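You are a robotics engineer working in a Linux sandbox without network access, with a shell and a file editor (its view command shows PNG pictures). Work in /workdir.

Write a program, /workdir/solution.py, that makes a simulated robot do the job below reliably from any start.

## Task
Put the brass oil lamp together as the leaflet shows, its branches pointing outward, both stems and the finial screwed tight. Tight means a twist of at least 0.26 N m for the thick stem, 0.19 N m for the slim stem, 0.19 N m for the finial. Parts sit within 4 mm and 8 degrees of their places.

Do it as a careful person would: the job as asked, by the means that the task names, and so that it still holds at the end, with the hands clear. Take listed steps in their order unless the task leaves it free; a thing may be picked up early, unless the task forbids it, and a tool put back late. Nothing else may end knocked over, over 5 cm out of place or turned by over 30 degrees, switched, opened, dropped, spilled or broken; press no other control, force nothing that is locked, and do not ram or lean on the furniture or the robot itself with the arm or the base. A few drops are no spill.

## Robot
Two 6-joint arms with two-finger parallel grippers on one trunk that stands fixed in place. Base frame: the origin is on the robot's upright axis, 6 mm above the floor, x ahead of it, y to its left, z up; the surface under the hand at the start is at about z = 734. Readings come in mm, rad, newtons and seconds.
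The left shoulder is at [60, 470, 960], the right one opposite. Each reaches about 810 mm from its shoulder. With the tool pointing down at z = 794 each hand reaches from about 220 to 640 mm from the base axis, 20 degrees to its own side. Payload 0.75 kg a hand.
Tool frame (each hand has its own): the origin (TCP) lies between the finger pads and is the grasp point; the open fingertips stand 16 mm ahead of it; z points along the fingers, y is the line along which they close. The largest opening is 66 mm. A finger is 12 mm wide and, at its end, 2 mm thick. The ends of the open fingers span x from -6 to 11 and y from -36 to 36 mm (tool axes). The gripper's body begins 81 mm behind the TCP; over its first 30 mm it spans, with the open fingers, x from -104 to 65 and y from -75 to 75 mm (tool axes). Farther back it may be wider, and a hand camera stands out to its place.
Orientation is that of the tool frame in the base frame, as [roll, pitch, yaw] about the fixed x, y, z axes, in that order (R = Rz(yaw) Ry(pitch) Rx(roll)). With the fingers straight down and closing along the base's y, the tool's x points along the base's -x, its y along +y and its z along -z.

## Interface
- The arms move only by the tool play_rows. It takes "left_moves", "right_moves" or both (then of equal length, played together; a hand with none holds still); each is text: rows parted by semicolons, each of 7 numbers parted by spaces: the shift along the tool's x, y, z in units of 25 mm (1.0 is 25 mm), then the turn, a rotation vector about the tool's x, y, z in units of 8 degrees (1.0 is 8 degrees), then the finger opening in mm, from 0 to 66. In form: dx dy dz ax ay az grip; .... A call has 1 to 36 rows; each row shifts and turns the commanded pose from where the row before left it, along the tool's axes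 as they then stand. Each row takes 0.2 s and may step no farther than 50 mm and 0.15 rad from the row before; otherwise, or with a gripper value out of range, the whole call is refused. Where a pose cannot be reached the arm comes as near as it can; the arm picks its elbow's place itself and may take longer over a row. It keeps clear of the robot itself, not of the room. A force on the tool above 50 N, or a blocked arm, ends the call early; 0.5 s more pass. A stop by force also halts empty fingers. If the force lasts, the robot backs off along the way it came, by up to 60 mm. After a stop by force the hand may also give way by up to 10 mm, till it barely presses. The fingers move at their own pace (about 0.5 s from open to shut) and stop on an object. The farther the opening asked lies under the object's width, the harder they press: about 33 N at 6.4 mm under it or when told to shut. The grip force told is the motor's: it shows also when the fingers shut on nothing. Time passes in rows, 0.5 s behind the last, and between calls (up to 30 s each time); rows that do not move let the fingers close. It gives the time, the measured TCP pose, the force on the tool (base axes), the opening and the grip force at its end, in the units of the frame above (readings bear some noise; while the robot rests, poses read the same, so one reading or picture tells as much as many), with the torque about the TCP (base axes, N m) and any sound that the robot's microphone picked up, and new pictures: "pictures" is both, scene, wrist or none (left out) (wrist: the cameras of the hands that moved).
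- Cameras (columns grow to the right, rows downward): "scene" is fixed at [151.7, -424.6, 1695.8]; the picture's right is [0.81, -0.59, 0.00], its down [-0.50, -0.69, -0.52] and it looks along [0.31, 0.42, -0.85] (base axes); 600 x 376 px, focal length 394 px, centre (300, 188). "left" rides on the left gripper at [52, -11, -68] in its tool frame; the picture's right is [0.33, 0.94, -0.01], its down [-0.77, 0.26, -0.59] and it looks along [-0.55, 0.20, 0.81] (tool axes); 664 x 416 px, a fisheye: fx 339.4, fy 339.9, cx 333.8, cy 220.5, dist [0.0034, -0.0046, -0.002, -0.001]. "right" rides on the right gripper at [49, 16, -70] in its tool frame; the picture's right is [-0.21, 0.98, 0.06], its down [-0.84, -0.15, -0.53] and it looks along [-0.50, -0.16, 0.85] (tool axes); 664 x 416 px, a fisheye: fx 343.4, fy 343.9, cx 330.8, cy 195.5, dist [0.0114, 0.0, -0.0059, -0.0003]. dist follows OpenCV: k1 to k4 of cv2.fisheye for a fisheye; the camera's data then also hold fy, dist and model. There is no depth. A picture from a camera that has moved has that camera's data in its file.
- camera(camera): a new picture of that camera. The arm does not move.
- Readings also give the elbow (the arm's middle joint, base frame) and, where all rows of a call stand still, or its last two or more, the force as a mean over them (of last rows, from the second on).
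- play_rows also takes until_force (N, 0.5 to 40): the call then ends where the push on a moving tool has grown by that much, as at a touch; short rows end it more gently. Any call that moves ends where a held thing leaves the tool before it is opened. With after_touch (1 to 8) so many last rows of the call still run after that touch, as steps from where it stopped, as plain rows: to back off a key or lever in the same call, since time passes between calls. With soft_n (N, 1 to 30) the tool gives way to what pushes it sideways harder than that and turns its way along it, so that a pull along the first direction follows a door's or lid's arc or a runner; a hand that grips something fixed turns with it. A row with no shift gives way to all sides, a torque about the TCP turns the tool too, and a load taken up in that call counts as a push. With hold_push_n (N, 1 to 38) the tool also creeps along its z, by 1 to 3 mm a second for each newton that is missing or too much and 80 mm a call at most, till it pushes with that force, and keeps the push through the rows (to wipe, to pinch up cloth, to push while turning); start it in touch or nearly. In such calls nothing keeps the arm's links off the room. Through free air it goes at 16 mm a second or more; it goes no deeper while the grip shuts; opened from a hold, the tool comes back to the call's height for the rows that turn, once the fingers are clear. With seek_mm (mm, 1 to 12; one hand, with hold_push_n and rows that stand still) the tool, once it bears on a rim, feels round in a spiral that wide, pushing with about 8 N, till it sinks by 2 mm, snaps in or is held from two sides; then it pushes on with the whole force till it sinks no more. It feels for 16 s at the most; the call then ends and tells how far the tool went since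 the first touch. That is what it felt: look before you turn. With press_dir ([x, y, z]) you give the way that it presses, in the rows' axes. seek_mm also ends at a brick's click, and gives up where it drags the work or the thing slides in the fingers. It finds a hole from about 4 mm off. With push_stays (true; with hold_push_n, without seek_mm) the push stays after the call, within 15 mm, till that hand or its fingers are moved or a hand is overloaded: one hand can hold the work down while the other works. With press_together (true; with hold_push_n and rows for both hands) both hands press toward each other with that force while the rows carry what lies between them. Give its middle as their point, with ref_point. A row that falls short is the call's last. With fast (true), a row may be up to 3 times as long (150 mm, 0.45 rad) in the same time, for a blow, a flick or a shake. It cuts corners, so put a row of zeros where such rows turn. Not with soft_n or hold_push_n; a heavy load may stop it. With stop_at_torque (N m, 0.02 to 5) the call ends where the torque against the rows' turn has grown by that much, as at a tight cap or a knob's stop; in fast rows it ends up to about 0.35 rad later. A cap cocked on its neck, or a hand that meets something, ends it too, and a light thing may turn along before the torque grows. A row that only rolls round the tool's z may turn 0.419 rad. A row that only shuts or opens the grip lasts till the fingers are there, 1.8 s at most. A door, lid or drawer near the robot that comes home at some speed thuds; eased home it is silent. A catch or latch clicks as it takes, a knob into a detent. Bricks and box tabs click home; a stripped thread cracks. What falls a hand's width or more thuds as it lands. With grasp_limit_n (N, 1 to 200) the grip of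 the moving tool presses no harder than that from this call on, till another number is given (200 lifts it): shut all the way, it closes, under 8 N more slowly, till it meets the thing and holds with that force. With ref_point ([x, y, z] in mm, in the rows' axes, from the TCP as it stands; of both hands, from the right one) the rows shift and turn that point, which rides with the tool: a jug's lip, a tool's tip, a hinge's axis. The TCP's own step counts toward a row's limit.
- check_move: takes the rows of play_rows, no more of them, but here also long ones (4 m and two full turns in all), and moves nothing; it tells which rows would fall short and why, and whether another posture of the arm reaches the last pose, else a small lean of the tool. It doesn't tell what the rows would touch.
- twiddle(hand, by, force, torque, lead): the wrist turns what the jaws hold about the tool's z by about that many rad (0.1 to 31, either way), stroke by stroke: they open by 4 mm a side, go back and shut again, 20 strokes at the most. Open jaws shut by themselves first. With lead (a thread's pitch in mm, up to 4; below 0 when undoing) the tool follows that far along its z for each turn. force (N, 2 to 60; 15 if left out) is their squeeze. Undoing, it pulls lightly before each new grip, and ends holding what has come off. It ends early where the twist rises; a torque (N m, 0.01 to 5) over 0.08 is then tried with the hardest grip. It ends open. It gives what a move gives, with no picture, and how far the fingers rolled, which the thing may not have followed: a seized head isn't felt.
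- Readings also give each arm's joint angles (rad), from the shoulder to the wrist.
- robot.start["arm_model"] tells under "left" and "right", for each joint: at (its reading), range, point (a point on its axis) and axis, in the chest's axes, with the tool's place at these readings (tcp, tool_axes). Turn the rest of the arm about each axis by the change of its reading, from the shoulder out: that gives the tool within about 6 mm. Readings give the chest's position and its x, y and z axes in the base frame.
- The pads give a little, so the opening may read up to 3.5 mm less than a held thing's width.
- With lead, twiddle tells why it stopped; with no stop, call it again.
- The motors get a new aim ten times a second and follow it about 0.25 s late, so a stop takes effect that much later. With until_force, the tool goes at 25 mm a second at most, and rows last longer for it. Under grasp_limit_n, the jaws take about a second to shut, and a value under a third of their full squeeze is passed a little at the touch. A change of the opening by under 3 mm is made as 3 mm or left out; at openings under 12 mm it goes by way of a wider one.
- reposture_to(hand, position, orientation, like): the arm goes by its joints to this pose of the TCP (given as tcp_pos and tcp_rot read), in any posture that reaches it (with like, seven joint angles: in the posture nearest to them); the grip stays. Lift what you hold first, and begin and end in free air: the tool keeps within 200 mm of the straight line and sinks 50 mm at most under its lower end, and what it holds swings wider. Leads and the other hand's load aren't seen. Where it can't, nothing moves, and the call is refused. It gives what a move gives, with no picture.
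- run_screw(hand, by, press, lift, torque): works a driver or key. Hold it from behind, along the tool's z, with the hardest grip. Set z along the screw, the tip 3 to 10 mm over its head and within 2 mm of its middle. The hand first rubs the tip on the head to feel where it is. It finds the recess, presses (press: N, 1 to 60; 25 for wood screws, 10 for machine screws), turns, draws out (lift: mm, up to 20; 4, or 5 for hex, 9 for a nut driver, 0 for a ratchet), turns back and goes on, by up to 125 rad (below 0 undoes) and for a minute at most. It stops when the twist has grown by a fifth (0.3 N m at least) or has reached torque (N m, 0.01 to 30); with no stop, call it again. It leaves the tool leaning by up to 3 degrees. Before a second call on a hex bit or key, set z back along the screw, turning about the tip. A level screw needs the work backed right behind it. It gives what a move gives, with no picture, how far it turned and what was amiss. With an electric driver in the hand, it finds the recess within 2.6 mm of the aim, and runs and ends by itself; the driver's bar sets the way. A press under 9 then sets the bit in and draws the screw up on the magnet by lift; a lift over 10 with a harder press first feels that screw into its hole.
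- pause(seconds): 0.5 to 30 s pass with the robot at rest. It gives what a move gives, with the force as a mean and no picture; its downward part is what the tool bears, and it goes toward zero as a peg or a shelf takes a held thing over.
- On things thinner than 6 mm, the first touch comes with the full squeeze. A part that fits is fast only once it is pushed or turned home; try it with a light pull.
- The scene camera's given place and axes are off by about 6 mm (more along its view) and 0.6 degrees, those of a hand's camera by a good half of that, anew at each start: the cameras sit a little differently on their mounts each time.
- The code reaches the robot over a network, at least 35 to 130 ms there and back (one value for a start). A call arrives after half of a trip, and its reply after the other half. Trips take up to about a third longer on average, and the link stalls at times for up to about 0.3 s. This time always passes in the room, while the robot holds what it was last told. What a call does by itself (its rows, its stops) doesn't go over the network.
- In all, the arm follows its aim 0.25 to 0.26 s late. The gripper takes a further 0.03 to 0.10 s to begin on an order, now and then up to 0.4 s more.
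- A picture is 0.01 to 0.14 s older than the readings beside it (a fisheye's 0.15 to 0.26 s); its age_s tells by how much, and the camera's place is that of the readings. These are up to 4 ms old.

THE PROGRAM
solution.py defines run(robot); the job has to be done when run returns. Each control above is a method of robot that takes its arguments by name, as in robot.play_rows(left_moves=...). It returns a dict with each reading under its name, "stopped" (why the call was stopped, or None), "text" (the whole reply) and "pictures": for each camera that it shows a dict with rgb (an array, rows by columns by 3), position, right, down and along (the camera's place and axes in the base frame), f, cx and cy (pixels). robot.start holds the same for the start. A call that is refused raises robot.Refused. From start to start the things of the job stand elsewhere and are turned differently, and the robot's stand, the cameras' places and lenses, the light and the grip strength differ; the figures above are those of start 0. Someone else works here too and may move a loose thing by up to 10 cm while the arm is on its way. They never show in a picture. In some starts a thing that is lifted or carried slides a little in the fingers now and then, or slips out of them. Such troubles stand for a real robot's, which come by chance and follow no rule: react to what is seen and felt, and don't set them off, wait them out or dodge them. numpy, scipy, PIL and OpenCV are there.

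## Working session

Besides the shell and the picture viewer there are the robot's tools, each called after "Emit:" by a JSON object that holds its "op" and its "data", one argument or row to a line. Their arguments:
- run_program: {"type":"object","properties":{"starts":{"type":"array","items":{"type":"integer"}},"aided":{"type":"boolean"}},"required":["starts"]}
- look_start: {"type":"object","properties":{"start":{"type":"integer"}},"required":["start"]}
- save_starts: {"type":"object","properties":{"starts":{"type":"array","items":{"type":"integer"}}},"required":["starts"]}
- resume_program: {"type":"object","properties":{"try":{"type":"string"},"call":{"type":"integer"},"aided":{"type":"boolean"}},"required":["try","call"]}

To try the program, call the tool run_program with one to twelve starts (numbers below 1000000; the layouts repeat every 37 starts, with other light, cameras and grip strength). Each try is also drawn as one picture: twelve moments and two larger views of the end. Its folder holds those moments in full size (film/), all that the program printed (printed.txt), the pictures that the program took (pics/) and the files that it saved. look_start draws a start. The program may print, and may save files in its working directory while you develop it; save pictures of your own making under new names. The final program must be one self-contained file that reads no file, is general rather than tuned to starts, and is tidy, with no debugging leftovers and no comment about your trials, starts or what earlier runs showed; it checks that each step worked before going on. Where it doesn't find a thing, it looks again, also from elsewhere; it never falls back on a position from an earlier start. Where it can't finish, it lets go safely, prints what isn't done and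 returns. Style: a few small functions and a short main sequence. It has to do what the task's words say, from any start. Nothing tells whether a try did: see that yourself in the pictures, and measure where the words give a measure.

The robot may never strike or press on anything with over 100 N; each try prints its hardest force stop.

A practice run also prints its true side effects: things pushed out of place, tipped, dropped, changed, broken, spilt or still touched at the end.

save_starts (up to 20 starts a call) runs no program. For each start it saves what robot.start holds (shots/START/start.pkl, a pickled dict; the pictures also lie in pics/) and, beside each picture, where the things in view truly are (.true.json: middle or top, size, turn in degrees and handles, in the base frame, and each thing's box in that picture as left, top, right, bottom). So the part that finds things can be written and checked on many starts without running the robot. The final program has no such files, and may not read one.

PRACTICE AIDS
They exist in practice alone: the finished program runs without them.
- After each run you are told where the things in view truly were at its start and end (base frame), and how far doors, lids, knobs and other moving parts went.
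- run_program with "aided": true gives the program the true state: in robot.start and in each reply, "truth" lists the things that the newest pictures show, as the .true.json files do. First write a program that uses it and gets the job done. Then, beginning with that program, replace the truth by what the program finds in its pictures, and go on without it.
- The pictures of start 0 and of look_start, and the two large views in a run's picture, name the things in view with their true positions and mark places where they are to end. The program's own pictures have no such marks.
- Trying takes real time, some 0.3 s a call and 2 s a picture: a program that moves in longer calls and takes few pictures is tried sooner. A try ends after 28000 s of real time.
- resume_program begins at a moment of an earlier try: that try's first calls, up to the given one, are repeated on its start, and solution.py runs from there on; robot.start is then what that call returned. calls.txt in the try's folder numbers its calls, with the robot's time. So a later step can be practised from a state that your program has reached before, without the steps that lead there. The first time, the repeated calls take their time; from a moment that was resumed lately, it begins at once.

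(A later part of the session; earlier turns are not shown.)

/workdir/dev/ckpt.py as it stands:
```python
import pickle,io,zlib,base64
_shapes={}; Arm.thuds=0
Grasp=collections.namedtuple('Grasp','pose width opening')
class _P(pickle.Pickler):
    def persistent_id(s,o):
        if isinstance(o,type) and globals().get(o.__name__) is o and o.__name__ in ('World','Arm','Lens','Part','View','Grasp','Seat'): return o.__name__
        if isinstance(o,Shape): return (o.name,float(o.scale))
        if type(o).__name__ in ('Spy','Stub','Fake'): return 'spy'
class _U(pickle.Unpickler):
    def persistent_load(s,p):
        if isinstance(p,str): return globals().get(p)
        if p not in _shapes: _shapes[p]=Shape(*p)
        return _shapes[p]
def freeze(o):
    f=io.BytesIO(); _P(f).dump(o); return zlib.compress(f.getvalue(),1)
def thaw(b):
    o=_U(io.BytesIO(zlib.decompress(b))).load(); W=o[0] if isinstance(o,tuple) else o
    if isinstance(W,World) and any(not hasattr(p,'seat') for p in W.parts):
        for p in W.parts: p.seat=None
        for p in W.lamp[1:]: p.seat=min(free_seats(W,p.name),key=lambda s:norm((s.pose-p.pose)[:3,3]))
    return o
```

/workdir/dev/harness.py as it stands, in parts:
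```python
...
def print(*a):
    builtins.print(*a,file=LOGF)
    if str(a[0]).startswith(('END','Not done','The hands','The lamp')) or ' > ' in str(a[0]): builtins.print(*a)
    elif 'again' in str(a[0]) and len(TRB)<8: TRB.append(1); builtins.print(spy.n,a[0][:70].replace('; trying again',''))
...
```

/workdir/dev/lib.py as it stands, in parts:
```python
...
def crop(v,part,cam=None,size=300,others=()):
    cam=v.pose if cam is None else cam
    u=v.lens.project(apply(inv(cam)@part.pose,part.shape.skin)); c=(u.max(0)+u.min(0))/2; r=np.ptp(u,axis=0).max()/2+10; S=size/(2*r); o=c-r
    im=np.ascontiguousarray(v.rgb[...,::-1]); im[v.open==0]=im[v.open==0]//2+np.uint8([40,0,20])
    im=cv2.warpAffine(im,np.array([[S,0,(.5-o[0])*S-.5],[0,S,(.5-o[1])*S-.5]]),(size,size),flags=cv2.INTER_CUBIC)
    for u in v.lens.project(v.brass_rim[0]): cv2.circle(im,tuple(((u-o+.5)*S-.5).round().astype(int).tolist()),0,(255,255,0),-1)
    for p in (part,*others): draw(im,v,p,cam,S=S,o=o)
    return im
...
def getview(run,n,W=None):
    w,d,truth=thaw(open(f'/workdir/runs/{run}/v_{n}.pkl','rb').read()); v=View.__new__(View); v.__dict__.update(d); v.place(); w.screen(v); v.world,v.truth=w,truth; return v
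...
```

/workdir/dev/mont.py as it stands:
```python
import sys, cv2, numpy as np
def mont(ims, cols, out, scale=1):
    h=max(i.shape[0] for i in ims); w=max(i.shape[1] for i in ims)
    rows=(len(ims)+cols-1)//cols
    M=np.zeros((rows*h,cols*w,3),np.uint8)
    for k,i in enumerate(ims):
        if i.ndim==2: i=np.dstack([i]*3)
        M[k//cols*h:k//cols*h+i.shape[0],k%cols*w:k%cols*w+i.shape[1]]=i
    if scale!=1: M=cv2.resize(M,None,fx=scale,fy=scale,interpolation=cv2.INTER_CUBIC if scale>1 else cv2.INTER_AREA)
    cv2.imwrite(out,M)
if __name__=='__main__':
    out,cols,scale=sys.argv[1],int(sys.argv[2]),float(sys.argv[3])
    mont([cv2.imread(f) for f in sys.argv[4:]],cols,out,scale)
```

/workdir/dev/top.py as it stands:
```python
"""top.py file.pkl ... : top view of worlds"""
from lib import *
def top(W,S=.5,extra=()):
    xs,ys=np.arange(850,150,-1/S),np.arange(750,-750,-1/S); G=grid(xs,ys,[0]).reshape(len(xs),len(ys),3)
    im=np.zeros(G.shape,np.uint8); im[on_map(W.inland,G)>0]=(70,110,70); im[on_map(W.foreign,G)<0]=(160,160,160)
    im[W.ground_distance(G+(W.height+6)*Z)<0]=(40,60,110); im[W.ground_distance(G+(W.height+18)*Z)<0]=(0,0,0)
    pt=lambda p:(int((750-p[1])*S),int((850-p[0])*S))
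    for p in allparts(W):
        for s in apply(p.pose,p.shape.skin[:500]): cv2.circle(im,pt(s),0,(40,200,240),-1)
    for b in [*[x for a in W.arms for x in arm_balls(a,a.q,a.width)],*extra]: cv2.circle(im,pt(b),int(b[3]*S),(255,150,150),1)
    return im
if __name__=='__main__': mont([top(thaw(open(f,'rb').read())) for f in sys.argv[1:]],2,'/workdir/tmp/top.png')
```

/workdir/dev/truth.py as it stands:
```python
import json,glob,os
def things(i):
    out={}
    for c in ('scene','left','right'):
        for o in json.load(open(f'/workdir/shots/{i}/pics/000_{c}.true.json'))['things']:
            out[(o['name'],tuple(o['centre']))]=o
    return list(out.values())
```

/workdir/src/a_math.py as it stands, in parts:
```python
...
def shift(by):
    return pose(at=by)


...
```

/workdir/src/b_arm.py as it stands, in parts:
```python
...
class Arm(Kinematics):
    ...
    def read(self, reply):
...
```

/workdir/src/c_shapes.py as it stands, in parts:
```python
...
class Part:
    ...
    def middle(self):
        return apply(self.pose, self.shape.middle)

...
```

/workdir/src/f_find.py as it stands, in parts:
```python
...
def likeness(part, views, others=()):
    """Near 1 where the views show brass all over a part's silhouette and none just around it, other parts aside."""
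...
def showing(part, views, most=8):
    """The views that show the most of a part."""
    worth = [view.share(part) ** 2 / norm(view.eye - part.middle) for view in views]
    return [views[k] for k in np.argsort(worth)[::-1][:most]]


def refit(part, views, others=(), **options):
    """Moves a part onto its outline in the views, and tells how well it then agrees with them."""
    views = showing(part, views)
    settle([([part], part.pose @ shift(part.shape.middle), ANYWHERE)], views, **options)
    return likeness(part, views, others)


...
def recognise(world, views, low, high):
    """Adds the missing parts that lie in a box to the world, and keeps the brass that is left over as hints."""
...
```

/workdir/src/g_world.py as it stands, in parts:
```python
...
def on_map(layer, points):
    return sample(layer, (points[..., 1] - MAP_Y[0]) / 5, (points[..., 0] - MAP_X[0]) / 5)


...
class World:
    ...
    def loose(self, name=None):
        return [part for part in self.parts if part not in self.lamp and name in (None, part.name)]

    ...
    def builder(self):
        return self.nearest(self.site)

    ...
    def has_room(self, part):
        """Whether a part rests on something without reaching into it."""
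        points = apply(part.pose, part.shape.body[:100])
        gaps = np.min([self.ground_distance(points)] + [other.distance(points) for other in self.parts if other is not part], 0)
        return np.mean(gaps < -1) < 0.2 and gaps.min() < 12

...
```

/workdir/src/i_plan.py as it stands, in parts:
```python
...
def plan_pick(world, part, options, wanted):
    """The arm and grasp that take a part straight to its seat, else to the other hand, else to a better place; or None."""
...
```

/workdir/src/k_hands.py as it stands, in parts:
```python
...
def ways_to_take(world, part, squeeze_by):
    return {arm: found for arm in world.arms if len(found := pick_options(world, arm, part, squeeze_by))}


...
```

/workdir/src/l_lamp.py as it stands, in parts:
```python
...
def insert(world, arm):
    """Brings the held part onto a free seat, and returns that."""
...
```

```bash
cd /workdir && cat > tmp/d58.py <<'E'
import sys; sys.path.insert(0,'/workdir/dev')
from lib import *
from top import top
W=thaw(open('runs/047_start58/c_175.pkl','rb').read())
for p in W.parts: print(p, on_map(W.foreign,p.middle[None]), on_map(W.inland,p.middle[None]))
d=W.loose('drip dish')[0]
for s in 0,3,6:
    o=ways_to_take(W,d,s); print(s,{a.name:(len(f),f[0].cost) for a,f in o.items()})
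    if o: print(plan_pick(W,d,o,True))
print(W.builder.name,[a.shoulder for a in W.arms])
cv2.imwrite('tmp/top.png',top(W,.8))
E
python3 tmp/d58.py
```

```text
<spouted dish [667.  222.6 757.4] tilt 0.5> [190.14] [190.14]
<thick stem [541.5 370.9 766.2] tilt 89.4> [182.78] [182.78]
<hub [486.9 265.4 760.2] tilt 0.2> [291.81] [186.81]
<cup [ 555.5 -325.7  762.5] tilt 1.3> [94.53] [94.53]
<cup [ 336.6 -274.2  762.1] tilt 2.4> [314.35] [91.72]
<cup [ 490.8 -310.6  763.1] tilt 0.1> [159.22] [159.22]
<cup [ 304.6 -398.1  761.1] tilt 2.0> [296.6] [69.69]
<slim stem [420.6 376.9 760.9] tilt 90.7> [288.45] [110.32]
<finial [506.4 198.3 759. ] tilt 100.0> [268.02] [211.74]
<branch [ 523.4 -480.4  753.4] tilt 80.8> [92.27] [92.27]
<branch [ 368.9 -356.2  755.7] tilt 92.8> [280.03] [128.93]
<branch [ 424.4 -350.5  755. ] tilt 93.9> [225.7] [184.38]
<drip dish [635.8 367.2 766.5] tilt 179.7> [115.8] [115.8]
<branch [ 314.6 -468.   753.2] tilt 95.4> [249.48] [84.78]
<foot [368.6  60.3 764.9] tilt 0.0> [340.93] [88.59]
0 {}
3 {}
6 {}
left [array([ 60., 470., 960.]), array([  60., -470.,  960.])]
```

```bash
cd /workdir && cat src/f_find.py src/c_shapes.py
```

```text
# ---------------------------------------------------------------- finding parts

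VOXEL = 4.0
ANYWHERE = np.repeat([8, 0.2], 3)


def rim_near(part, views, most):
    """Rays of the views' brass outlines that pass near a part: view number, eye, direction, outward direction."""
    found = []
    for k, view in enumerate(views):
        rays, outward = view.brass_rim
        middle, axes = apply(inv(view.pose), part.middle), view.pose[:3, :3].T
        near = np.flatnonzero((norm(np.cross(rays, middle)) < part.shape.radius + 10) & (rays @ middle > 0))
        near = near[::int(len(near) * max(1, norm(middle) / 200) / most) + 1]
        found.append((np.full(len(near), k), np.tile(view.eye, (len(near), 1)), rays[near] @ axes, outward[near] @ axes))
    return [np.concatenate(column) for column in zip(*found)]


def rim_misses(part, rim, blur):
    """For each ray of a rim: view number, outward direction, the part's point by it, their distance and a weight."""
    owner, eyes, rays, outward = rim
    axes = part.pose[:3, :3]
    gaps, where = part.shape.overhang(apply(inv(part.pose), eyes), rays @ axes, outward @ axes, 2 * blur)
    weights = (np.maximum(1 - (gaps / (3 * blur)) ** 2, 0) / (3 * blur)) ** 2
    return np.c_[owner, outward, apply(part.pose, where), gaps, weights]


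def levers(pivot, misses):
    outward = misses[:, 1:4] @ pivot[:3, :3]
    return np.c_[outward, np.cross(apply(inv(pivot), misses[:, 4:7]), outward)]


def settle(bodies, views, blurs=(3, 2.4, 1.8, 1.3, 1, 0.7, 0.5, 0.5), most=150):
    """Moves bodies onto their outlines in the views. A body is (parts, pivot, likely move in the pivot's axes)."""
    rims = {part: rim_near(part, views, most) for parts, *_ in bodies for part in parts}
    first = np.array([pivot for _, pivot, _ in bodies])
    pivots, prior = first, np.concatenate([spread for *_, spread in bodies]) ** -2.0
    for blur in blurs:
        misses = [np.vstack([rim_misses(part, rims[part], blur) for part in parts]) for parts, *_ in bodies]
        slopes, misses = block_diag(*map(levers, pivots, misses)), np.vstack(misses)
        slopes = np.c_[levers(pivots[0], misses), slopes]
        matrix, vector = np.diag(prior), -prior * to_twist(inv(first) @ pivots).ravel()
        for own in (misses[:, 0] == k for k in range(len(views))):
            piece, pull = loosen(slopes[own], *misses[own, 7:].T)
            matrix, vector = matrix + piece[6:, 6:], vector + pull[6:]
        moves = pivots @ from_twist(np.linalg.solve(matrix, vector).reshape(-1, 6)) @ inv(pivots)
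        pivots = moves @ pivots
        for (parts, *_), move in zip(bodies, moves):
            for part in parts:
                part.pose = move @ part.pose


def likeness(part, views, others=()):
    """Near 1 where the views show brass all over a part's silhouette and none just around it, other parts aside."""
    shape, counts = part.shape, []
    points = apply(part.pose, shape.skin[:240] + shape.normals[:240] * np.resize([-1, 3.5], (240, 1)))
    for view in views:
        rays, marks = unit(points - view.eye), at(view.marks, view.project(points))
        for other in set(others) - {part}:
            marks[other.passing(view.eye, rays) < 1.5] = 0
        gaps, nearness = part.passing(view.eye, rays), min(1, 200 / norm(view.eye - part.middle)) ** 2
        counts.append([nearness * np.sum(zone & mark) for zone in (gaps < -0.7, gaps > 1.5) for mark in (marks < -0.5, marks > 0.5)])
    spilt, covered, clear, crowded = np.transpose(counts)
    share = np.average(np.minimum(spilt / (spilt + covered + 1), 0.3), weights=spilt + covered + 1e-6)
    return clear.sum() / (clear.sum() + crowded.sum() + 1) * covered.sum() / (covered.sum() + 2) - 4 * share


def showing(part, views, most=8):
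    """The views that show the most of a part."""
    worth = [view.share(part) ** 2 / norm(view.eye - part.middle) for view in views]
    return [views[k] for k in np.argsort(worth)[::-1][:most]]


def refit(part, views, others=(), **options):
    """Moves a part onto its outline in the views, and tells how well it then agrees with them."""
    views = showing(part, views)
    settle([([part], part.pose @ shift(part.shape.middle), ANYWHERE)], views, **options)
    return likeness(part, views, others)


def carve(views, points):
    """The points that the views show as brass: x, y, z and how well the views agree."""
    votes = np.zeros((len(points), 2), np.int8)
    for view in views:
        near = np.flatnonzero((votes[:, 1] < 4) & (norm(points - view.eye) < 480))
        marks = at(view.marks, view.project(points[near]))
        votes[near] += np.stack([marks > 0, marks < -0.9], 1)
    return np.c_[points, 0.7 ** votes[:, 1]][(votes[:, 0] > 1 + 2 * votes[:, 1]) & (votes[:, 1] < 4)]


@functools.cache
def probes(shape, usual):
    """A shape's attitudes, and for each its lowest point, 40 points in it and 24 around it as seen from above."""
    angles = np.vstack([grid(circle(max(1, round(24 * np.sin(tilt)))), [tilt], circle(24)[:-(-24 // shape.symmetry)])
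                        for tilt in np.radians(shape.tilts if usual else range(0, 91 if shape.name == 'hub' else 181, 15))])
    inner, outer = spread_out(shape.body[:400], 40), shape.skin[:100] + 7 * shape.normals[:100]
    turns = turn(2, angles[:, 0]) @ turn(1, angles[:, 1]) @ turn(2, angles[:, 2]) @ shift(-inner[0])
    points = []
    for T in turns:
        ring = outer[np.argsort(-shape.graze(outer, np.tile(T[2, :3], (100, 1)))[0])[:24]]
        points.append(apply(T, np.vstack([inner, ring, shape.skin[(shape.skin @ T[2, :3]).argmin()]])))
    return turns, np.array(points)[:, -1], np.array(points)[:, :-1]


def guesses(world, shape, usual, hull, left, count):
    """The poses in which a shape best fills the carved hull around its unexplained points."""
    low = hull[:, :3].min(0) - 32 * VOXEL
    cells = lambda points: np.round((points[..., :3] - low) / VOXEL).astype(int)
    solid, fresh = np.zeros((2, *cells(hull.max(0) + 32 * VOXEL)), np.float32)
    solid[tuple(cells(hull).T)], fresh[tuple(cells(left).T)] = hull[:, 3], left[:, 3]
    near = ndimage.maximum_filter(solid, 3).ravel() > 0
    soft = ndimage.gaussian_filter(solid + fresh, 0.5).ravel() / 2
    shadow = np.repeat(np.sqrt(fresh.max(2)), fresh.shape[2])
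    turns, lowest, points = probes(shape, usual)
    strides = np.array(solid.strides) // solid.itemsize
    offsets, found = np.round(points / VOXEL).astype(int) @ strides, []
    for anchors in chunks(left[:, :3], 50000 // len(turns)):
        index = cells(anchors) @ strides
        a, t = np.nonzero(sum(near[index[:, None] + offsets[:, k]].view(np.int8) for k in range(1, 8)) > 4)
        scores = soft[index[a, None] + offsets[t, :40]].mean(1) - shadow[index[a, None] + offsets[t, 40:]].mean(1)
        best = np.argsort(-scores)[:500]
        afloat = np.abs(world.ground_distance(anchors[a[best]] + lowest[t[best]]))
        found.append((scores[best] - 0.015 * afloat, shift(anchors[a[best]]) @ turns[t[best]]))
    scores, poses = (np.concatenate(column) for column in zip(*found))
    poses = poses[np.argsort(-scores - 0.1 * (poses[:, 2, 2] > 0.99))[:20000]]
    ends = shape.middle + 50 * np.array([Z, -Z, X * (shape.symmetry < ROUND)])
    for _ in range(count):
        if len(poses):
            yield Part(shape, poses[0])
            poses = poses[norm(apply(poses, ends) - apply(poses[0], ends)).max(1) > 20]


def unexplained(points, part):
    """Leaves out the points in, under and over a part."""
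    return points[part.passing(points[:, :3], Z) >= 5]


def recognise(world, views, low, high):
    """Adds the missing parts that lie in a box to the world, and keeps the brass that is left over as hints."""
    box = grid(*(np.arange(a, b, VOXEL, np.float32) for a, b in zip([*low, world.height + 2], [*high, world.height + 115])))
    hull = np.vstack([carve(views, points) for points in chunks(box, 100000)])
    hull = left = hull[(world.ground_distance(hull[:, :3]) > 0) & (on_map(world.foreign, hull) > 0)]
    for part in world.parts:
        left = unexplained(left, part)
    for usual, enough in (True, 0.65), (False, 0.45):
        for shape in world.missing():
            tried = list(guesses(world, shape, usual, hull, left, 8 if usual else 16)) if len(left) else []
            scores = [refit(part, views, blurs=(4, 3.5, 3, 2.4, 1.8, 1.3, 1), most=50) + world.has_room(part) for part in tried]
            tried = [tried[k] for k in np.argsort(scores)[-2:]]
            scores = [refit(part, views, world.parts) * world.has_room(part) for part in tried]
            if tried: len(views) < 20 and debug(f'   {shape.name:13s}', np.array(scores), tried[np.argmax(scores)], len(left))  # DEV
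            if max(scores, default=0) > enough:
                world.parts.append(tried[np.argmax(scores)])
                left = unexplained(left, world.parts[-1])
    outside = ((world.hints[:, :2] < low) | (world.hints[:, :2] > high)).any(1)
    world.hints = np.vstack([world.hints[outside], left[:, :3]])
# ---------------------------------------------------------------- the parts' shapes

CELL = 0.25


def sample(image, columns, rows):
    """Bilinear values of an image at pixel places of any array shape."""
    shape, count = np.shape(columns), np.size(columns)
    maps = np.zeros((2, (count // 512 + 1) * 512), np.float32)
    maps[0, :count], maps[1, :count] = np.ravel(columns), np.ravel(rows)
    values = cv2.remap(image, *maps.reshape(2, -1, 512), cv2.INTER_LINEAR, borderMode=cv2.BORDER_REPLICATE)
    return values.reshape(-1, *image.shape[2:])[:count].reshape(shape + image.shape[2:])


def outline_distance(corners):
    """The signed distance to a plane polygon, as a function of two coordinates."""
    corners = np.array(corners, float)
    low, high = corners.min(0) - 12, corners.max(0) + 12
    u, v = np.meshgrid(*(np.arange(a, b + CELL, CELL) for a, b in zip(low, high)))
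    table, inside = np.full(u.shape, np.inf), np.zeros(u.shape, bool)
    for (a, b), (c, d) in zip(corners, np.roll(corners, 1, 0) - corners):
        t = np.clip(((u - a) * c + (v - b) * d) / (c * c + d * d + 1e-9), 0, 1)
        table = np.minimum(table, np.hypot(u - a - t * c, v - b - t * d))
        inside ^= ((v > b + 1e-4) != (v > b + d + 1e-4)) & ((u - a) < (v - b) * c / (d + 1e-12))
    table = np.where(inside, -table, table).astype(np.float32)

    def distance(u, v):
        cu, cv = np.clip(u, float(low[0]), float(high[0])), np.clip(v, float(low[1]), float(high[1]))
        beyond = np.sqrt((u - cu) ** 2 + (v - cv) ** 2)
        return sample(table, (cu - float(low[0])) / CELL, (cv - float(low[1])) / CELL) + 0.9 * beyond
    return distance


def lathe(*profile):
    """A solid turned about z, from its (height, radius) profile."""
    flat = outline_distance([(r, z) for z, r in profile] + [(-r, z) for z, r in profile[::-1]])
    return lambda x, y, z: flat(np.sqrt(x * x + y * y), z)


def slab(outline, across, half):
    """The signed distance to a plate with the given distance to its outline."""
    face = np.abs(across) - half
    outside = np.sqrt(np.maximum(outline, 0) ** 2 + np.maximum(face, 0) ** 2)
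    return outside + np.minimum(np.maximum(outline, face), 0)


PIN_REACH = 71.7
BRANCH_LINE = np.array([(3, 5.5), (9.6, 13.3), (18.6, 16.5), (27.9, 12.4), (35, 3), (41.7, -5.8),
                        (51, -10.9), (60.6, -9.9), (68.5, -3.1), (71.6, 7)])
BRANCH_NORMALS = unit(np.gradient(BRANCH_LINE, axis=0))[:, ::-1] * [-1, 1]


def branch_solid():
    arm = outline_distance(np.vstack([BRANCH_LINE + 4.4 * BRANCH_NORMALS, (BRANCH_LINE - 4.4 * BRANCH_NORMALS)[::-1]]))
    half = [(6.1, 8.9), (6.1, -0.4), (4, -0.4), (4, -20.6), (3, -22.1)]
    tenon = outline_distance(half + [(-x, z) for x, z in half[::-1]])
    pin = lathe((7.3, 7.7), (9.8, 7.7), (9.8, 2.8), (17.7, 2.8), (19.2, 1.5))
    return lambda x, y, z: np.minimum(slab(np.minimum(arm(x, z), tenon(x, z)), y, 3.5), pin(x - PIN_REACH, y, z))


def hub_solid():
    middle = lathe((0, 13), (23, 13))

    def solid(x, y, z):
        along, across = np.maximum(np.abs(x), np.abs(y)), np.minimum(np.abs(x), np.abs(y))
        return np.minimum(middle(x, y, z), slab(slab(along - 28.2, across, 7.6), z - 11.5, 11.5))
    return solid


def spouted_solid():
    bowl = lathe((0, 26.7), (11.9, 39.7), (14.7, 39.8), (14.7, 37), (4, 26), (4, 13), (17.7, 13))

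    def solid(x, y, z):
        radius, spout = np.hypot(x, y), 5.7 * np.exp(3.3 * (np.cos(5 * np.arctan2(y, x)) - 1))
        return bowl(radius - spout * np.clip((radius - 31) / (8.7 + spout), 0, 1), 0, z)
    return solid


ROUND = 24
BRASS_WEIGHT = 8.3e-5
# Each part's solid at nominal size, its count, its order of symmetry about z and the tilts at which it usually rests.
SOLIDS = {
    'foot': (lathe((0, 64.7), (5, 64.7), (5.5, 60), (8, 59.3), (24, 21), (30, 15), (31, 20), (34, 20), (34, 3.6),
                   (59, 3.6), (61, 2)), 1, ROUND, [0]),
    'drip dish': (lathe((0, 38), (12.5, 55), (15, 55.4), (15, 52), (3, 38), (3, 13), (18, 13)), 1, ROUND, [0]),
    'spouted dish': (spouted_solid(), 1, 5, [0]),
    'thick stem': (lathe((0, 13.2), (4.5, 13.2), (14, 9.8), (21, 17.3), (37, 17.3), (46, 7.2), (50.5, 7.7), (54.5, 14.5),
                         (57.5, 14.5), (57.5, 3.6), (85, 3.6), (87.5, 2.2)), 1, ROUND, [0, 90]),
    'hub': (hub_solid(), 1, 4, [0]),
    'cup': (lathe((0, 10.3), (8, 7.5), (11, 7.5), (20.3, 21), (27.5, 21), (28.5, 22.8), (30, 22.8)), 4, ROUND, [0, 62]),
    'slim stem': (lathe((0, 12.4), (3.5, 12.2), (12.5, 8), (23.5, 7), (26, 8.8), (29, 6.8), (37.5, 7), (42, 12.4),
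                        (57.3, 12.4), (62, 6.2), (66, 7), (71, 12.5), (72.5, 12.5), (72.5, 3.6), (95, 3.6), (97.3, 2.2)),
                  1, ROUND, [0, 90]),
    'finial': (lathe((0, 12.4), (17, 12.4), (20, 6), (28.3, 9.2), (35.7, 4.8), (39.7, 5.6), (43.3, 3), (54, 1.5)),
               1, ROUND, [0, 100]),
    'branch': (branch_solid(), 4, 1, [0, 90]),
}


class Shape:
    """A kind of part at its true size, with sample points in it and on it."""

    def __init__(self, name, scale):
        self.name, self.scale = name, scale
        self.solid, self.count, self.symmetry, self.tilts = SOLIDS[name]
        points = scale * grid(np.arange(-68, 84, 2.0), np.arange(-68, 69, 2.0), np.arange(-23, 100, 2.0))
        points = np.random.default_rng(0).permutation(points[self.distance(points) < 1])
        depth = self.distance(points)
        self.body, self.skin = points[depth < -1], points[depth > -1.1]
        self.normals = self.gradient(self.skin)
        self.skin = self.skin - self.distance(self.skin)[:, None] * self.normals
        self.middle = (self.skin.min(0) + self.skin.max(0)) / 2
        self.middle[:2] *= self.symmetry == 1
        self.radius = norm(self.skin - self.middle).max()
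        self.balls = np.c_[spread_out(self.skin[:600], 36), np.ones(36)]
        self.weight = BRASS_WEIGHT * np.clip(0.5 - depth / 2, 0, 1).sum() * (2 * scale) ** 3

    def distance(self, points):
        return self.scale * self.solid(*np.moveaxis((points / self.scale).astype(np.float32), -1, 0))

    def gradient(self, points):
        around = self.distance(points[..., None, :] + 0.4 * np.vstack([np.eye(3), -np.eye(3)]))
        return unit(around[..., :3] - around[..., 3:])

    def graze(self, eyes, rays):
        """How near each ray comes to the solid (below 0: how deep), and where."""
        at = dot(self.middle - eyes, rays)
        for steps in np.arange(-self.radius, self.radius + 3, 3), np.arange(-2, 2.1, 0.4):
            gaps = self.distance(eyes[:, None] + (at[:, None] + steps)[..., None] * rays[:, None])
            at = at + steps[gaps.argmin(1)]
        return gaps.min(1), eyes + at[:, None] * rays

    def overhang(self, eyes, rays, outward, reach):
        """How far each ray lies beyond the stretch of the silhouette that faces its way, and where."""
        gaps, where = self.graze(eyes + reach * outward, rays)
        normals = self.gradient(where)
        facing = dot(normals, outward)
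        return np.where(facing > 0.7, gaps - reach * facing, 99), where - gaps[:, None] * normals


class Part:
    def __init__(self, shape, T, seat=None):
        self.shape, self.name, self.pose, self.seat = shape, shape.name, T, seat

    @property
    def middle(self):
        return apply(self.pose, self.shape.middle)

    def distance(self, points):
        return self.shape.distance(apply(inv(self.pose), points))

    def passing(self, eyes, rays):
        """How near each ray comes to the part."""
        eyes, rays = np.broadcast_arrays(eyes, rays)
        gaps = norm(np.cross(self.middle - eyes, rays)) - self.shape.radius
        near = gaps < 6
        if near.any():
            gaps[near] = self.shape.graze(apply(inv(self.pose), eyes[near]), rays[near] @ self.pose[:3, :3])[0]
        return gaps
    def __repr__(self): return f'<{self.name} {self.middle.round(1)} tilt {np.degrees(np.arccos(np.clip(self.pose[2, 2], -1, 1))):.1f}>'  # DEV


# The hand as balls (x, y, z, radius) in the tool frame; a finger's y counts from its pad.
FINGER = np.array([(x, inner + r, z, r) for z, inner, r, xs in (
    (15, 0, 1, (-2, 2.5, 7)), (12, 0, 1.8, (-3, 2.5, 8)), (8, 0, 2.7, (-3, 2.5, 8)), (3, 0, 3.8, (-3.5, 2.5, 8.5)),
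    (-4, 0, 5.3, (-4.5, 2.5, 9)), (-12, 0.5, 7, (-5.5, 9.5)), (-22, 1, 9, (-7, 11)), (-34, 2, 11, (-10, 13)),
    (-46, 2, 13, (-13, 15)), (-63, 5, 13, (-9, 9))) for x in xs])
FINGER_SECTIONS = (((-3, 8), (0, 2), 16), ((-25, 27), (2, 27), -44), ((-25, 27), (3, 27), -56), ((-19, 19), (6, 27), -75))
PALM = np.array([(0, y, -88, 21) for y in range(-60, 61, 20)] + [
    (-12, 0, -112, 30), (-84, 0, -116, 30), (-52, 0, -122, 20), (0, 0, -155, 42), (0, 0, -200, 42)])
PALM_BOXES = grid([-20, 20], [-76, 76], [-73, -98]), grid([-110, 68], [-30, 30], [-70, -220])


def finger_balls(width):
    one = FINGER + np.multiply.outer(width, [[0, 0.5, 0, 0]])
    return np.concatenate([one, one * [1, -1, 1, 1]], -2)


def finger_pieces(width):
    """The fingers as tapered boxes: (piece, end, corner, xyz)."""
    rings = np.array([[[(x, side * (width / 2 + y), z) for x in xs for y in ys] for xs, ys, z in FINGER_SECTIONS] for side in (-1, 1)])
    return np.stack([rings[:, :-1], rings[:, 1:]], 2).reshape(-1, 2, 4, 3)


def ball_distance(points, balls):
    """The distance from points to the nearest of some balls, where that is small."""
    gaps = np.full(points.shape[:-1], 200.0)
    near = ((points > balls[:, :3].min(0) - 130) & (points < balls[:, :3].max(0) + 130)).all(-1)
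    gaps[near] = np.concatenate([(cdist(chunk, balls[:, :3]) - balls[:, 3]).min(1) for chunk in chunks(points[near], 1000)])
    return gaps


def move_balls(T, balls):
    centres = apply(T, balls[..., :3])
    return np.concatenate([centres, np.broadcast_to(balls[..., 3:], centres.shape[:-1] + (1,))], -1)
```

```bash
cd /workdir && cat src/l_lamp.py; cat dev/harness.py dev/build.py
```

```text
# ---------------------------------------------------------------- building the lamp

LEAFLET = ['foot', 'drip dish', 'thick stem', 'hub', 'slim stem', *['branch'] * 4, *['cup'] * 4, 'spouted dish', 'finial']


def place_foot(world):
    """Slides the foot, which is too heavy to lift, to where both arms can work on it, and returns it once it is there."""
    world.lamp.clear()
    search(world, 'foot')
    foot = world.loose('foot')[0]
    world.site = lamp_spot(world, foot) if world.site is None else world.site
    arm = world.nearest((world.site + foot.middle) / 2)
    arm = world.other(arm) if world.doubt % 3 == 2 else arm
    park(world, world.other(arm))
    views = examine(world, arm, foot)
    way = (world.site - foot.middle) * [1, 1, 0]
    if norm(way) > 14 + 4 * world.doubt:
        return drag(world, arm, foot, way, views)
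    world.lamp.append(foot)
    return foot


def beneath(world, seat):
    """The part of the lamp on which the one for this seat comes to rest."""
    before = LEAFLET[LEAFLET.index(seat.name) - 1]
    return next(part for part in world.lamp if part.name == before) if seat.name in TIGHT else seat.carrier


def lamp_scores(world, views, held):
    return {part: likeness(part, views, [held, *world.parts]) for part in world.lamp}


def sight(world, arm, seat, views):
    """Measures the lamp and the held part together, and tells whether the views show the one and the other."""
    views = [*views, snap(world, arm)]
    if arm.has_lost_hold:
        raise Trouble(f'the {seat.name} has slipped out')
    part = arm.carried()
    measure(world, views, [seat.carrier], ([part], arm.tool, IN_HAND))
    debug('  in hand', to_twist(inv(arm.tool) @ part.pose @ inv(arm.held.pose)), 'off', to_twist(inv(seat.home(part)) @ part.pose)[:5], 'like %.2f %.2f' % tuple(likeness(p, views, [part, *world.parts]) for p in (part, seat.carrier)), 'lamp', world.lamp[0].pose[:3, 3])  # DEV
    keep_fit(world, views, part)  # DEV
    seen = likeness(part, views, world.parts) >= 0
    if seen:
        arm.held.pose = inv(arm.tool) @ part.pose
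    scores = lamp_scores(world, views, part)
    return max(scores.values()) > 0.2 and scores[beneath(world, seat)] > GONE, seen


def find_seat(world, arm, seat):
    """Looks for the lamp anew. A part that lay loosely under the seat and has left it has to be put on again."""
    views, below = watch(world, world.other(arm), seat, seat.carrier, 2), beneath(world, seat)
    spot_lamp(world, views)
    scores = lamp_scores(world, views, arm.carried())
    if seat.name in (*TIGHT, 'cup') and scores[below] < GONE and max(scores.values()) > SEEN:
        world.lamp.remove(below)


def aim(world, arm, seat, home):
    """Holds a part over its seat while the other hand's camera watches from the side, and tells the tool's pose that seats it."""
    arm.slide(shift((seat.depth + 18) * Z + 8 * seat.outward) @ home, 8)
    seat_seen, part_seen = sight(world, arm, seat, watch(world, world.other(arm), seat, arm.carried(), 2))
    if not seat_seen:
        find_seat(world, arm, seat)
        raise Trouble(f'the seat for the {seat.name} is not where it was')
    home = seat.home(arm.carried()) @ inv(arm.held.pose)
    if not part_seen or np.isinf(access(world, arm, home[None], arm.width + 4, 3)):
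        raise Trouble(f'the {seat.name} has shifted in the hand')
    return home


def lower(arm, seat, home, feel_round):
    """Lowers the held part onto its seat. A thread that catches may stop the arm with its jerk."""
    shape = arm.held.shape
    try:
        arm.slide(shift((seat.depth + 12) * Z) @ home, 3)
        arm.creep(shift((seat.depth - 1) * Z) @ home, apply(arm.held.pose, shape.skin[:, 2].min() * Z))
        arm.sink(seat.depth, 3)
        debug('  sunk', (arm.tool - home)[:3, 3], 'lean %.0f' % np.degrees(np.arccos(-0.9999 * home[2, 2])))  # DEV
        if feel_round and (arm.tool - home)[2, 3] > 0.7 * seat.depth:
            arm.stir(4)
            debug('  stirred', (arm.tool - home)[:3, 3])  # DEV
        for push in 7, 10:
            *aside, left = (arm.tool - home)[:3, 3]
            if shape.name not in TIGHT and 1.5 < left < seat.depth - 2 and np.hypot(*aside) < seat.leeway:
                arm.wiggle(left, push)
                debug('  wiggled', (arm.tool - home)[:3, 3])  # DEV
    except Trouble:
        if arm.has_lost_hold:
            raise
        arm.give_way()


def is_home(arm, seat, home):
    """Whether the held part is on its seat or on the start of its thread, which for the finial is the stud's very tip."""
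    seen, felt = (arm.carried().pose - seat.pose)[:3, 3], (arm.tool - home)[:3, 3]
    height = (seen[2] + felt[2]) / 2
    if max(norm(seen[:2]), norm(felt[:2])) > seat.leeway or height < -4:
        return False
    if seat.name not in TIGHT:
        return height < 3
    return height < seat.depth + 4 and (seat.name != 'finial' and height < 0.7 * seat.depth or arm.is_fast())


def insert(world, arm):
    """Brings the held part onto a free seat, and returns that."""
    seats, tools, costs = seat_options(world, arm, arm.held.shape, hold(arm), 2)
    best = np.unravel_index(costs.argmin(), costs.shape)
    seat, home = seats[best[0]], tools[best]
    come_to(world, arm, shift((seat.depth + 20) * Z) @ home, unit(Z + 3 * seat.outward), 20)
    for attempt in range(4):
        home = shift(world.chance.normal(0, 0.4 * attempt, 3) * [1, 1, 0]) @ aim(world, arm, seat, home)
        lower(arm, seat, home, attempt > 0)
        sight(world, arm, seat, [snap(world, world.other(arm))])
        if is_home(arm, seat, home):
            return seat
        arm.slide(shift((seat.depth + 20 - (arm.tool - home)[2, 3]) * Z) @ arm.tool, 8)
    raise Trouble(f'the {seat.name} does not go onto its seat')


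def inspect(world, part, enough=0.1):
    """Tells how high a part of the lamp sits over its seat. If it is not there, it counts as loose again."""
    arm, seat, taken = world.builder, part.seat, []
    park(world, world.other(arm))
    for _ in range(2):
        part.pose = seat.home(part)
        taken = watch(world, arm, seat, part, 2, taken)
        views = taken[-2:]
        spot_lamp(world, views)
        measure(world, views, [seat.carrier], ([part], part.pose, ANYWHERE / 2))
        off, score = to_twist(inv(seat.home(part)) @ part.pose), likeness(part, views, world.parts)
        debug('  inspect', part.name, off, round(score, 2), 'lamp', world.lamp[0].pose[:3, 3])  # DEV
        keep_fit(world, views)  # DEV
        if score > enough and norm(off[:2]) < 3.5 and norm(off[3:5]) < 0.14 and off[2] < 3 + seat.depth * (part.name in TIGHT):
            part.pose = seat.home(part)
            return off[2]
    if part.name in TIGHT and -0.1 < score < SEEN:
        raise Trouble(f'the {part.name} cannot be made out')
    world.lamp.remove(part)
    raise Trouble(f'the {part.name} does not sit on its seat')


def fallen_home(world, name):
    """A missing part that has dropped onto its seat, if there is one."""
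    for seat in free_seats(world, name) if world.shapes[name] in world.missing() else []:
        if world.doubt or any(norm(spot - seat.pose[:3, 3]) < 120 for spot in world.lost):
            part = Part(world.shapes[name], seat.pose, seat)
            world.parts.append(part)
            world.lamp.append(part)
            try:
                inspect(world, part, SEEN)
                return part
            except Trouble:
                world.parts, world.lamp = ([other for other in parts if other is not part] for parts in (world.parts, world.lamp))


def grip_upright(world, part, roll):
    """Closes the nearer hand from above on a part of the lamp, its wrist rolled about so far."""
    arm, table = world.builder, grasps(part.shape)
    options = table[:, table.cost[0].argmin()].copy()
    options.pose, options.opening = shift(3 * Z) @ options.pose, OPEN
    grasp = options[np.abs(arm.inverse(part.pose @ options.pose)[:, 5] * arm.signs[5] - roll).argmin()]
    park(world, world.other(arm))
    come_to(world, arm, part.pose @ grasp.pose, Z, 60)
    close_on(world, arm, part, grasp)
    return arm, (part.pose @ grasp.pose)[2, 3]


def tighten(arm, needed, idle):
    """Turns on, pressing the lamp onto the table so that it stays behind, and tells whether the torque was reached."""
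    torques = []
    for push in 4, 10, 18, 10:
        arm.twist(0.15, push)
        torques.append(np.mean([arm.twist(0.02, push) for _ in range(4)]) - idle)
        debug('  tighten', push, round(torques[-1], 2), round(idle, 2))  # DEV
        if not 0.1 < torques[-1] < needed + 0.09:
            break
    return max(torques) > needed


def screw(world, part):
    """Screws a part of the lamp down in strokes until it is tight."""
    arm, height = grip_upright(world, part, -ROLL_RANGE)
    width, torques = arm.width, [0.1] * 3
    for _ in range(18):
        places = []
        while arm.roll < ROLL_RANGE - 0.5:
            torques.append(arm.twist(0.6, 3))
            places.append(arm.tool[:3, 3])
            if torques[-1] > np.median(torques) + 0.13 and arm.roll < ROLL_RANGE - 0.5:
                debug('  stroke', np.array(torques[-len(places):]))  # DEV
                if tighten(arm, TIGHT[part.name], np.median(torques)):
                    return let_go(world, arm, OPEN)
        debug('  stroke', np.array(torques[-len(places):]), np.mean(places, 0), np.ptp(places, axis=0), arm.width)  # DEV
        axis = np.array([*np.mean(places, 0)[:2], height])
        arm.give_way()
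        arm.jaws(OPEN)
        arm.slide(frame(axis + 12 * Z, -Z, arm.tool[:3, 1]))
        arm.twist(-ROLL_RANGE - arm.roll, free=True)
        arm.creep(frame(axis, -Z, arm.tool[:3, 1]), step=3)
        arm.jaws(0)
        if abs(arm.width - width) > 3:
            raise Trouble(f'the {part.name} has left its stud')
    raise Trouble(f'the {part.name} does not get tight')


def turn_lamp(world):
    """Turns the lamp by its slim stem if the hub's sockets lie awkwardly for the arm."""
    arm, hub, stem = world.builder, *world.lamp[3:]
    angle = (np.pi / 4 - socket_bearing(world, hub.pose)) % (np.pi / 2)
    if abs(angle - np.pi / 4) < 0.35:
        grip_upright(world, stem, 0)
        arm.twist(angle)
        let_go(world, arm, OPEN)
        for part in world.lamp:
            part.pose = shift(stem.middle) @ turn(2, -angle) @ shift(-stem.middle) @ part.pose
        spot_lamp(world, watch(world, arm, hub.seat, hub, 2))
        debug('  turned', round(angle, 2), np.arctan2(*((hub.middle - arm.shoulder) @ hub.pose[:3, :2])[::-1]) % (np.pi / 2))  # DEV


def can_seat(world, arm, name):
    return arm.held.name == name and len(seatable(world, arm, arm.held.shape, hold(arm), 2))


def mount(world, name):
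    """Takes a part to its seat and returns it or, if it can't get there as it is held, takes it to a better place."""
    if world.lamp[-1].name == 'slim stem' and not world.doubt:
        turn_lamp(world)
    arm = fetch(world, name)
    for _ in range(2):
        if arm.held.name == name and not can_seat(world, arm, name) and (plan := plan_handover(world, arm, arm.held.shape, hold(arm))):
            arm = hand_over(world, arm, *plan[1:])
    if not can_seat(world, arm, name):
        return set_down(world, arm)
    seat = insert(world, arm)
    part = let_go(world, arm, arm.grasp.opening)
    part.seat = seat
    world.lamp.append(part)
    return part


def secure(world, part):
    """Makes sure that a part sits on its seat, and screws it tight if it has a thread."""
    if part.seat:
        inspect(world, part)
    if part.name in TIGHT:
        screw(world, part)
        if inspect(world, part) > 2.5:
            raise Trouble(f'the {part.name} is not down yet')


def free_hands(world):
    """After a trouble, sets down what the hands still hold and notes where they lost something."""
    for arm in sorted(world.arms, key=lambda arm: bool(arm.held)):
        if arm.has_lost_hold:
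            world.lost.append(arm.tool[:3, 3])
            arm.held = None
        if arm.held:
            lift(world, arm)
            set_down(world, arm)
        elif arm.grip < OPEN:
            let_go(world, arm, min(arm.width + 12, OPEN))
        elif clearance(world, arm, arm.q) < 12:
            retreat(world, arm, -arm.tool[:3, 2])
    if world.doubt:
        for arm in world.chance.permutation(world.arms):
            park(world, arm)


def lacking(world):
    """The parts that the lamp still lacks, in the leaflet's order."""
    return list((collections.Counter(LEAFLET) - collections.Counter(part.name for part in world.lamp)).elements())


def add_next(world):
    """Works toward the leaflet's next step, and returns its part once that is in place."""
    if len(world.lamp) < 2 and all(norm((foot.middle - world.site)[:2]) > 45 for foot in world.lamp):
        return place_foot(world)
    name = lacking(world)[0]
    return fallen_home(world, name) or mount(world, name)


def put_in_place(world, part=None):
    """Secures a part of the lamp, or else adds the next one, anew after each trouble, and tells whether it worked."""
    for attempt in range(14):
        world.doubt = attempt // 2
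        checkpoint(world, part.name if part else lacking(world)[0])  # DEV
        try:
            free_hands(world)
            part = part if part in world.lamp else add_next(world)
            if part:
                secure(world, part)
                return True
        except (Trouble, ValueError) as trouble:
            print(f'{trouble}; trying again')
            on_trouble(world)  # DEV
    return False


def build(world):
    """Follows the leaflet, then looks at the cups again till nothing is heard to fall meanwhile, and returns what is not done."""
    for _ in range(len(LEAFLET) + 8):
        steps, thuds = lacking(world), world.thuds
        if steps:
            if not put_in_place(world):
                return steps
        elif not all(put_in_place(world, part) for part in list(world.lamp) if part.name == 'cup'):
            break
        elif world.thuds == thuds and not lacking(world):
            return []
    return lacking(world) or ['the last check of the cups']


def clear_hands(world):
    for _ in range(3):
        try:
            free_hands(world)
            return [park(world, arm) for arm in world.arms]
        except Trouble as trouble:
            print(f'The hands are not clear yet: {trouble}')


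def run(robot):
    world = find_bench(robot)
    undone = build(world) if world else LEAFLET
    if world:
        clear_hands(world)
    print('Not done: ' + ', '.join(undone) if undone else 'The lamp is put together.')
import time,traceback
np.set_printoptions(precision=2, suppress=True, linewidth=190)
import builtins
LOGF=open('log.txt','w',buffering=1); TRB=[]
def print(*a):
    builtins.print(*a,file=LOGF)
    if str(a[0]).startswith(('END','Not done','The hands','The lamp')) or ' > ' in str(a[0]): builtins.print(*a)
    elif 'again' in str(a[0]) and len(TRB)<8: TRB.append(1); builtins.print(spy.n,a[0][:70].replace('; trying again',''))
class Spy:
    def __init__(s, robot): s.r=robot; s.start=s.last=robot.start; s.Refused=robot.Refused; s.truth=robot.start.get('truth',[]); s.n=CALL0; s.k=0; s.seen=collections.Counter()
    def __getattr__(s, name):
        def call(**k):
            s.n+=1; r=getattr(s.r,name)(**k)
            if 'left_tcp_pos' in r: s.last=r
            odd=' | '.join(l for l in r['text'].split('\n') if not l.startswith(('left_','right_','chest','left joints','right joints','clock','stops so far','taken')))[:330]; key=''.join(c for c in odd if c.isalpha())[:60]; s.seen[key]+=1
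            if odd and (r['stopped'] or 'sound' in odd or 'heard' in odd or 'leant' in odd or 'out of reach' in odd or s.seen[key]<3): print('  >>',s.n,name,odd)
            if r.get('pictures'): s.truth=r.get('truth')
            return r
        return call
def debug(*a): print(spy.n,*a)
def keep_view(world,view):
    spy.k+=1; view.id=f'{spy.n}' if len(world.parts) else f's{spy.k}'
    open(f'v_{view.id}.pkl','wb').write(freeze((world,{k:view.__dict__[k] for k in ('arm','lens','q','width','told_mount','rgb','id')},spy.truth)))
def keep_fit(world,views,part=None):
    world.fitted=part; open(f'f_{spy.n}.pkl','wb').write(freeze((world,[v.id for v in views]))); world.fitted=None
class Halt(Exception): pass
def checkpoint(world,name):
    open(f'c_{spy.n}.pkl','wb').write(freeze(world)); print(f'== {spy.n} {name} t={spy.last["clock"]:.0f} real={time.time()-T0:.0f}')
    if len(world.lamp)>=UNTIL: raise Halt
troubles=0
def on_trouble(world):
    global troubles
    troubles+=1; open(f't_{spy.n}.pkl','wb').write(freeze(world)); print('   at',spy.n,[f.name for f in traceback.extract_tb(sys.exc_info()[2])][1:])
    if troubles>=TROUBLES: raise Halt
def show(*names):
    for o in spy.truth or []:
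        if any(n in o['name'] for n in names): print('   ',o['name'],o['centre'],o['yaw'],o['tilt'])
import sys
_run=run
def run(robot):
    global spy,T0
    spy=Spy(robot); T0=time.time()
    try:
        if not STATE: return _run(spy)
        world=thaw(base64.b64decode(STATE))
        if 'main' in globals(): return main(world)
        print('END',build(world)); clear_hands(world)
    except Halt: pass
    except Exception: print(' > '.join(f'{f.name}:{f.lineno}' for f in traceback.extract_tb(sys.exc_info()[2])),traceback.format_exc()[-330:])
    finally: print('END',spy.n,spy.last['clock'],round(time.time()-T0))
"""build.py [final] [try=NNN_startK call=N] [until=n] [troubles=n] [main=file]"""
import sys,glob,base64
o=dict(a.split('=') if '=' in a else (a,1) for a in sys.argv[1:])
s='\n\n'.join(open(f).read() for f in sorted(glob.glob('/workdir/src/*.py')))
if 'final' in o: s=''.join(l for l in s.splitlines(True) if not l.rstrip().endswith('# DEV'))
else:
    st=base64.b64encode(open(f"/workdir/runs/{o['try']}/c_{o['call']}.pkl",'rb').read()) if 'try' in o else None
    s+=f"\nSTATE={st!r}\nCALL0={o.get('call',0)}\nUNTIL={o.get('until',99)}\nTROUBLES={o.get('troubles',99)}\n"+open('/workdir/dev/ckpt.py').read()+open('/workdir/dev/harness.py').read()
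    if 'main' in o: s+=open(o['main']).read()
compile(s,'s','exec'); open('/workdir/solution.py','w').write(s); print(len(s.splitlines()),'lines')
```

```bash
cd /workdir && cat > tmp/d58.py <<'E'
import sys; sys.path.insert(0,'/workdir/dev')
from lib import *
import lib
run='047_start58'
V=[getview(run,f's{k}') for k in range(1,29)]
W=V[0].world
T={}
for v in V:
    for o in v.truth or []: T[o['name'],tuple(np.round(np.array(o['centre'])/6))]=o
for o in T.values(): print(o['name'],o['centre'],o.get('size'),o['yaw'],o['tilt'])
W1=thaw(open(f'runs/{run}/c_90.pkl','rb').read())
d=W1.loose('drip dish')[0]
print(d, likeness(d,showing(d,V),W1.parts))
u=Part(d.shape,shift([*d.middle[:2],W1.height+12*W1.scale]))
print(refit(u,V,set(W1.parts)-{d}),u,W1.has_room(u))
mont([crop(v,p) for p in (d,u) for v in showing(d,V,5)],5,'tmp/a.png')
E
python3 tmp/d58.py
```

```text
lamp foot [538.0, -50.0, 766.0] [131.0, 131.0, 62.0] -34.0 0
drip dish [631.0, 365.0, 757.0] [112.0, 112.0, 18.0] 134.0 0
lamp hub [482.0, 264.0, 759.0] [57.0, 57.0, 23.0] -170.0 0
spouted oil dish [663.0, 223.0, 757.0] [88.0, 87.0, 18.0] 143.0 0
lamp branch [309.0, -470.0, 752.0] [87.0, 16.0, 45.0] -33.0 90
oil cup [299.0, -401.0, 763.0] [42.0, 42.0, 30.0] 95.0 0
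lamp branch [419.0, -354.0, 754.0] [87.0, 16.0, 45.0] -162.0 90
oil cup [551.0, -328.0, 763.0] [42.0, 42.0, 30.0] -25.0 0
lamp branch [364.0, -359.0, 754.0] [87.0, 16.0, 45.0] -147.0 90
oil cup [486.0, -313.0, 763.0] [42.0, 42.0, 30.0] -33.0 0
lamp branch [518.0, -483.0, 752.0] [87.0, 16.0, 45.0] 129.0 85
oil cup [331.0, -278.0, 763.0] [42.0, 42.0, 30.0] -62.0 0
thick stem [536.0, 368.0, 765.0] [36.0, 35.0, 88.0] -28.0 90
slim stem [415.0, 375.0, 760.0] [26.0, 26.0, 98.0] -77.0 90
finial [501.0, 197.0, 758.0] [26.0, 26.0, 54.0] -128.0 100Traceback (most recent call last):
  File "/workdir/tmp/d58.py", line 10, in <module>
    for o in T.values(): print(o['name'],o['centre'],o.get('size'),o['yaw'],o['tilt'])
                                                                   ~^^^^^^^
KeyError: 'yaw'
```

View /workdir/tmp/a.png

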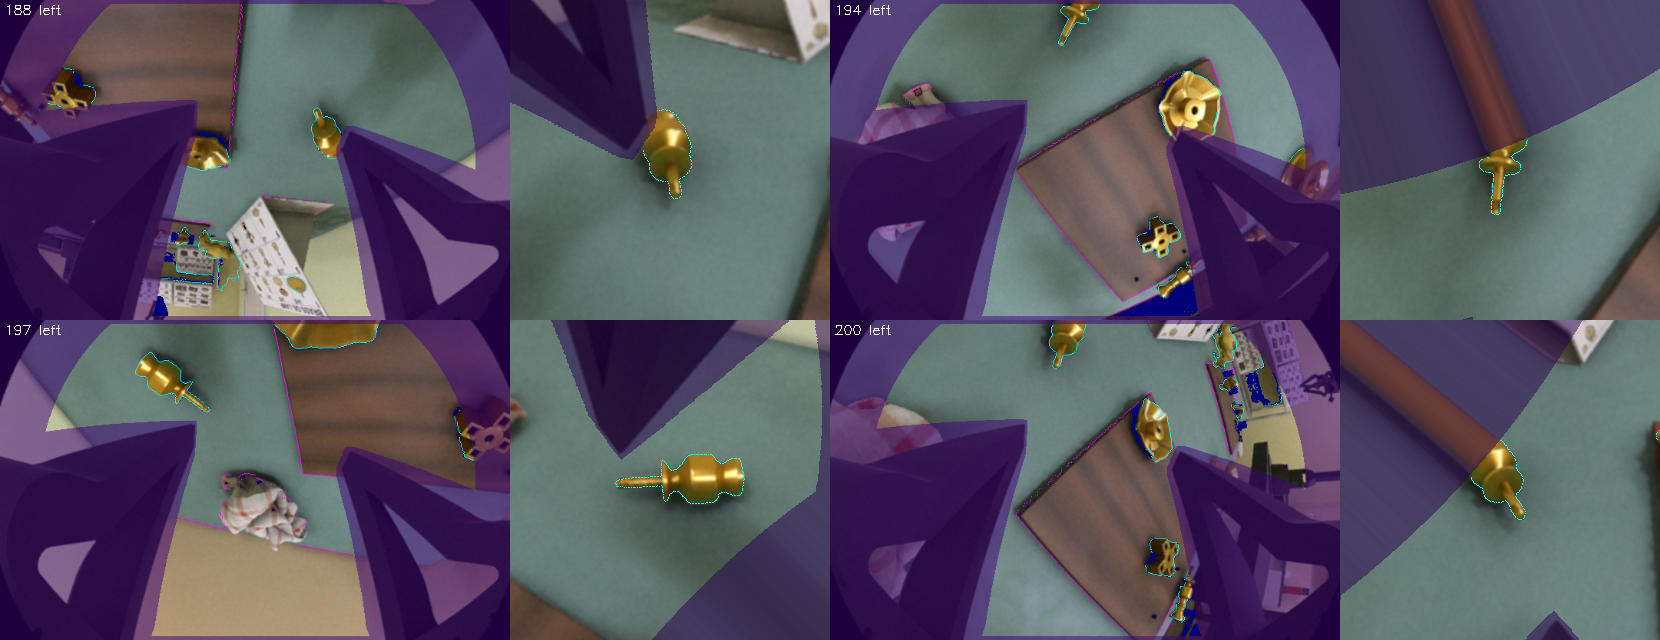

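```bash
cd /workdir && sed -i '/for o in T.values/d' tmp/d58.py && cat >> tmp/d58.py <<'E'
_ref=refit
W.parts=[]; 
src=open('/workdir/src/f_find.py').read().replace('len(views) < 20 and ','')
exec(src,lib.__dict__)
lib.recognise(W,V,[200,-720],[800,720])
E
python3 tmp/d58.py
```

```text
<drip dish [635.8 367.2 766.5] tilt 179.7> 0.9105267844437047
0.8011025855571746 <drip dish [635.7 367.3 756.4] tilt 0.3> True
   foot          [0.93 0.93] <foot [543.9 -48.4 765.1] tilt 0.5> 26826
   drip dish     [0.62 0.62] <drip dish [635.9 367.2 756.5] tilt 0.3> 18676
   spouted dish  [0.92 0.94] <spouted dish [667.  222.6 757.4] tilt 0.5> 18676
   thick stem    [0.9  0.91] <thick stem [541.5 370.9 766.2] tilt 89.4> 15643
   hub           [0.09 0.8 ] <hub [486.9 265.4 760.2] tilt 0.2> 14180
   cup           [0.81 0.83] <cup [ 555.5 -325.7  762.5] tilt 1.3> 13089
   cup           [0.76 0.81] <cup [ 336.6 -274.2  762.1] tilt 2.4> 12201
   cup           [0.67 0.76] <cup [ 490.8 -310.6  763.1] tilt 0.1> 11356
   cup           [0.29 0.67] <cup [ 304.6 -398.1  761.1] tilt 2.0> 10261
   slim stem     [0.95 0.94] <slim stem [420.6 376.9 760.8] tilt 90.7> 9534
   finial        [0.96 0.96] <finial [506.3 198.3 759. ] tilt 100.0> 8676
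   branch        [0.83 0.85] <branch [ 523.4 -480.4  753.4] tilt 80.8> 8261
   branch        [0.61 0.83] <branch [ 368.9 -356.2  755.7] tilt 92.8> 7818
   branch        [0.67 0.66] <branch [ 424.4 -350.5  755. ] tilt 93.9> 7311
   branch        [-0.2  -0.08] <branch [596.  395.  762.8] tilt 80.1> 6837
   drip dish     [0.91 0.91] <drip dish [635.8 367.2 766.5] tilt 179.7> 6837
   branch        [0.81 0.87] <branch [ 314.6 -468.   753.2] tilt 95.4> 969
```

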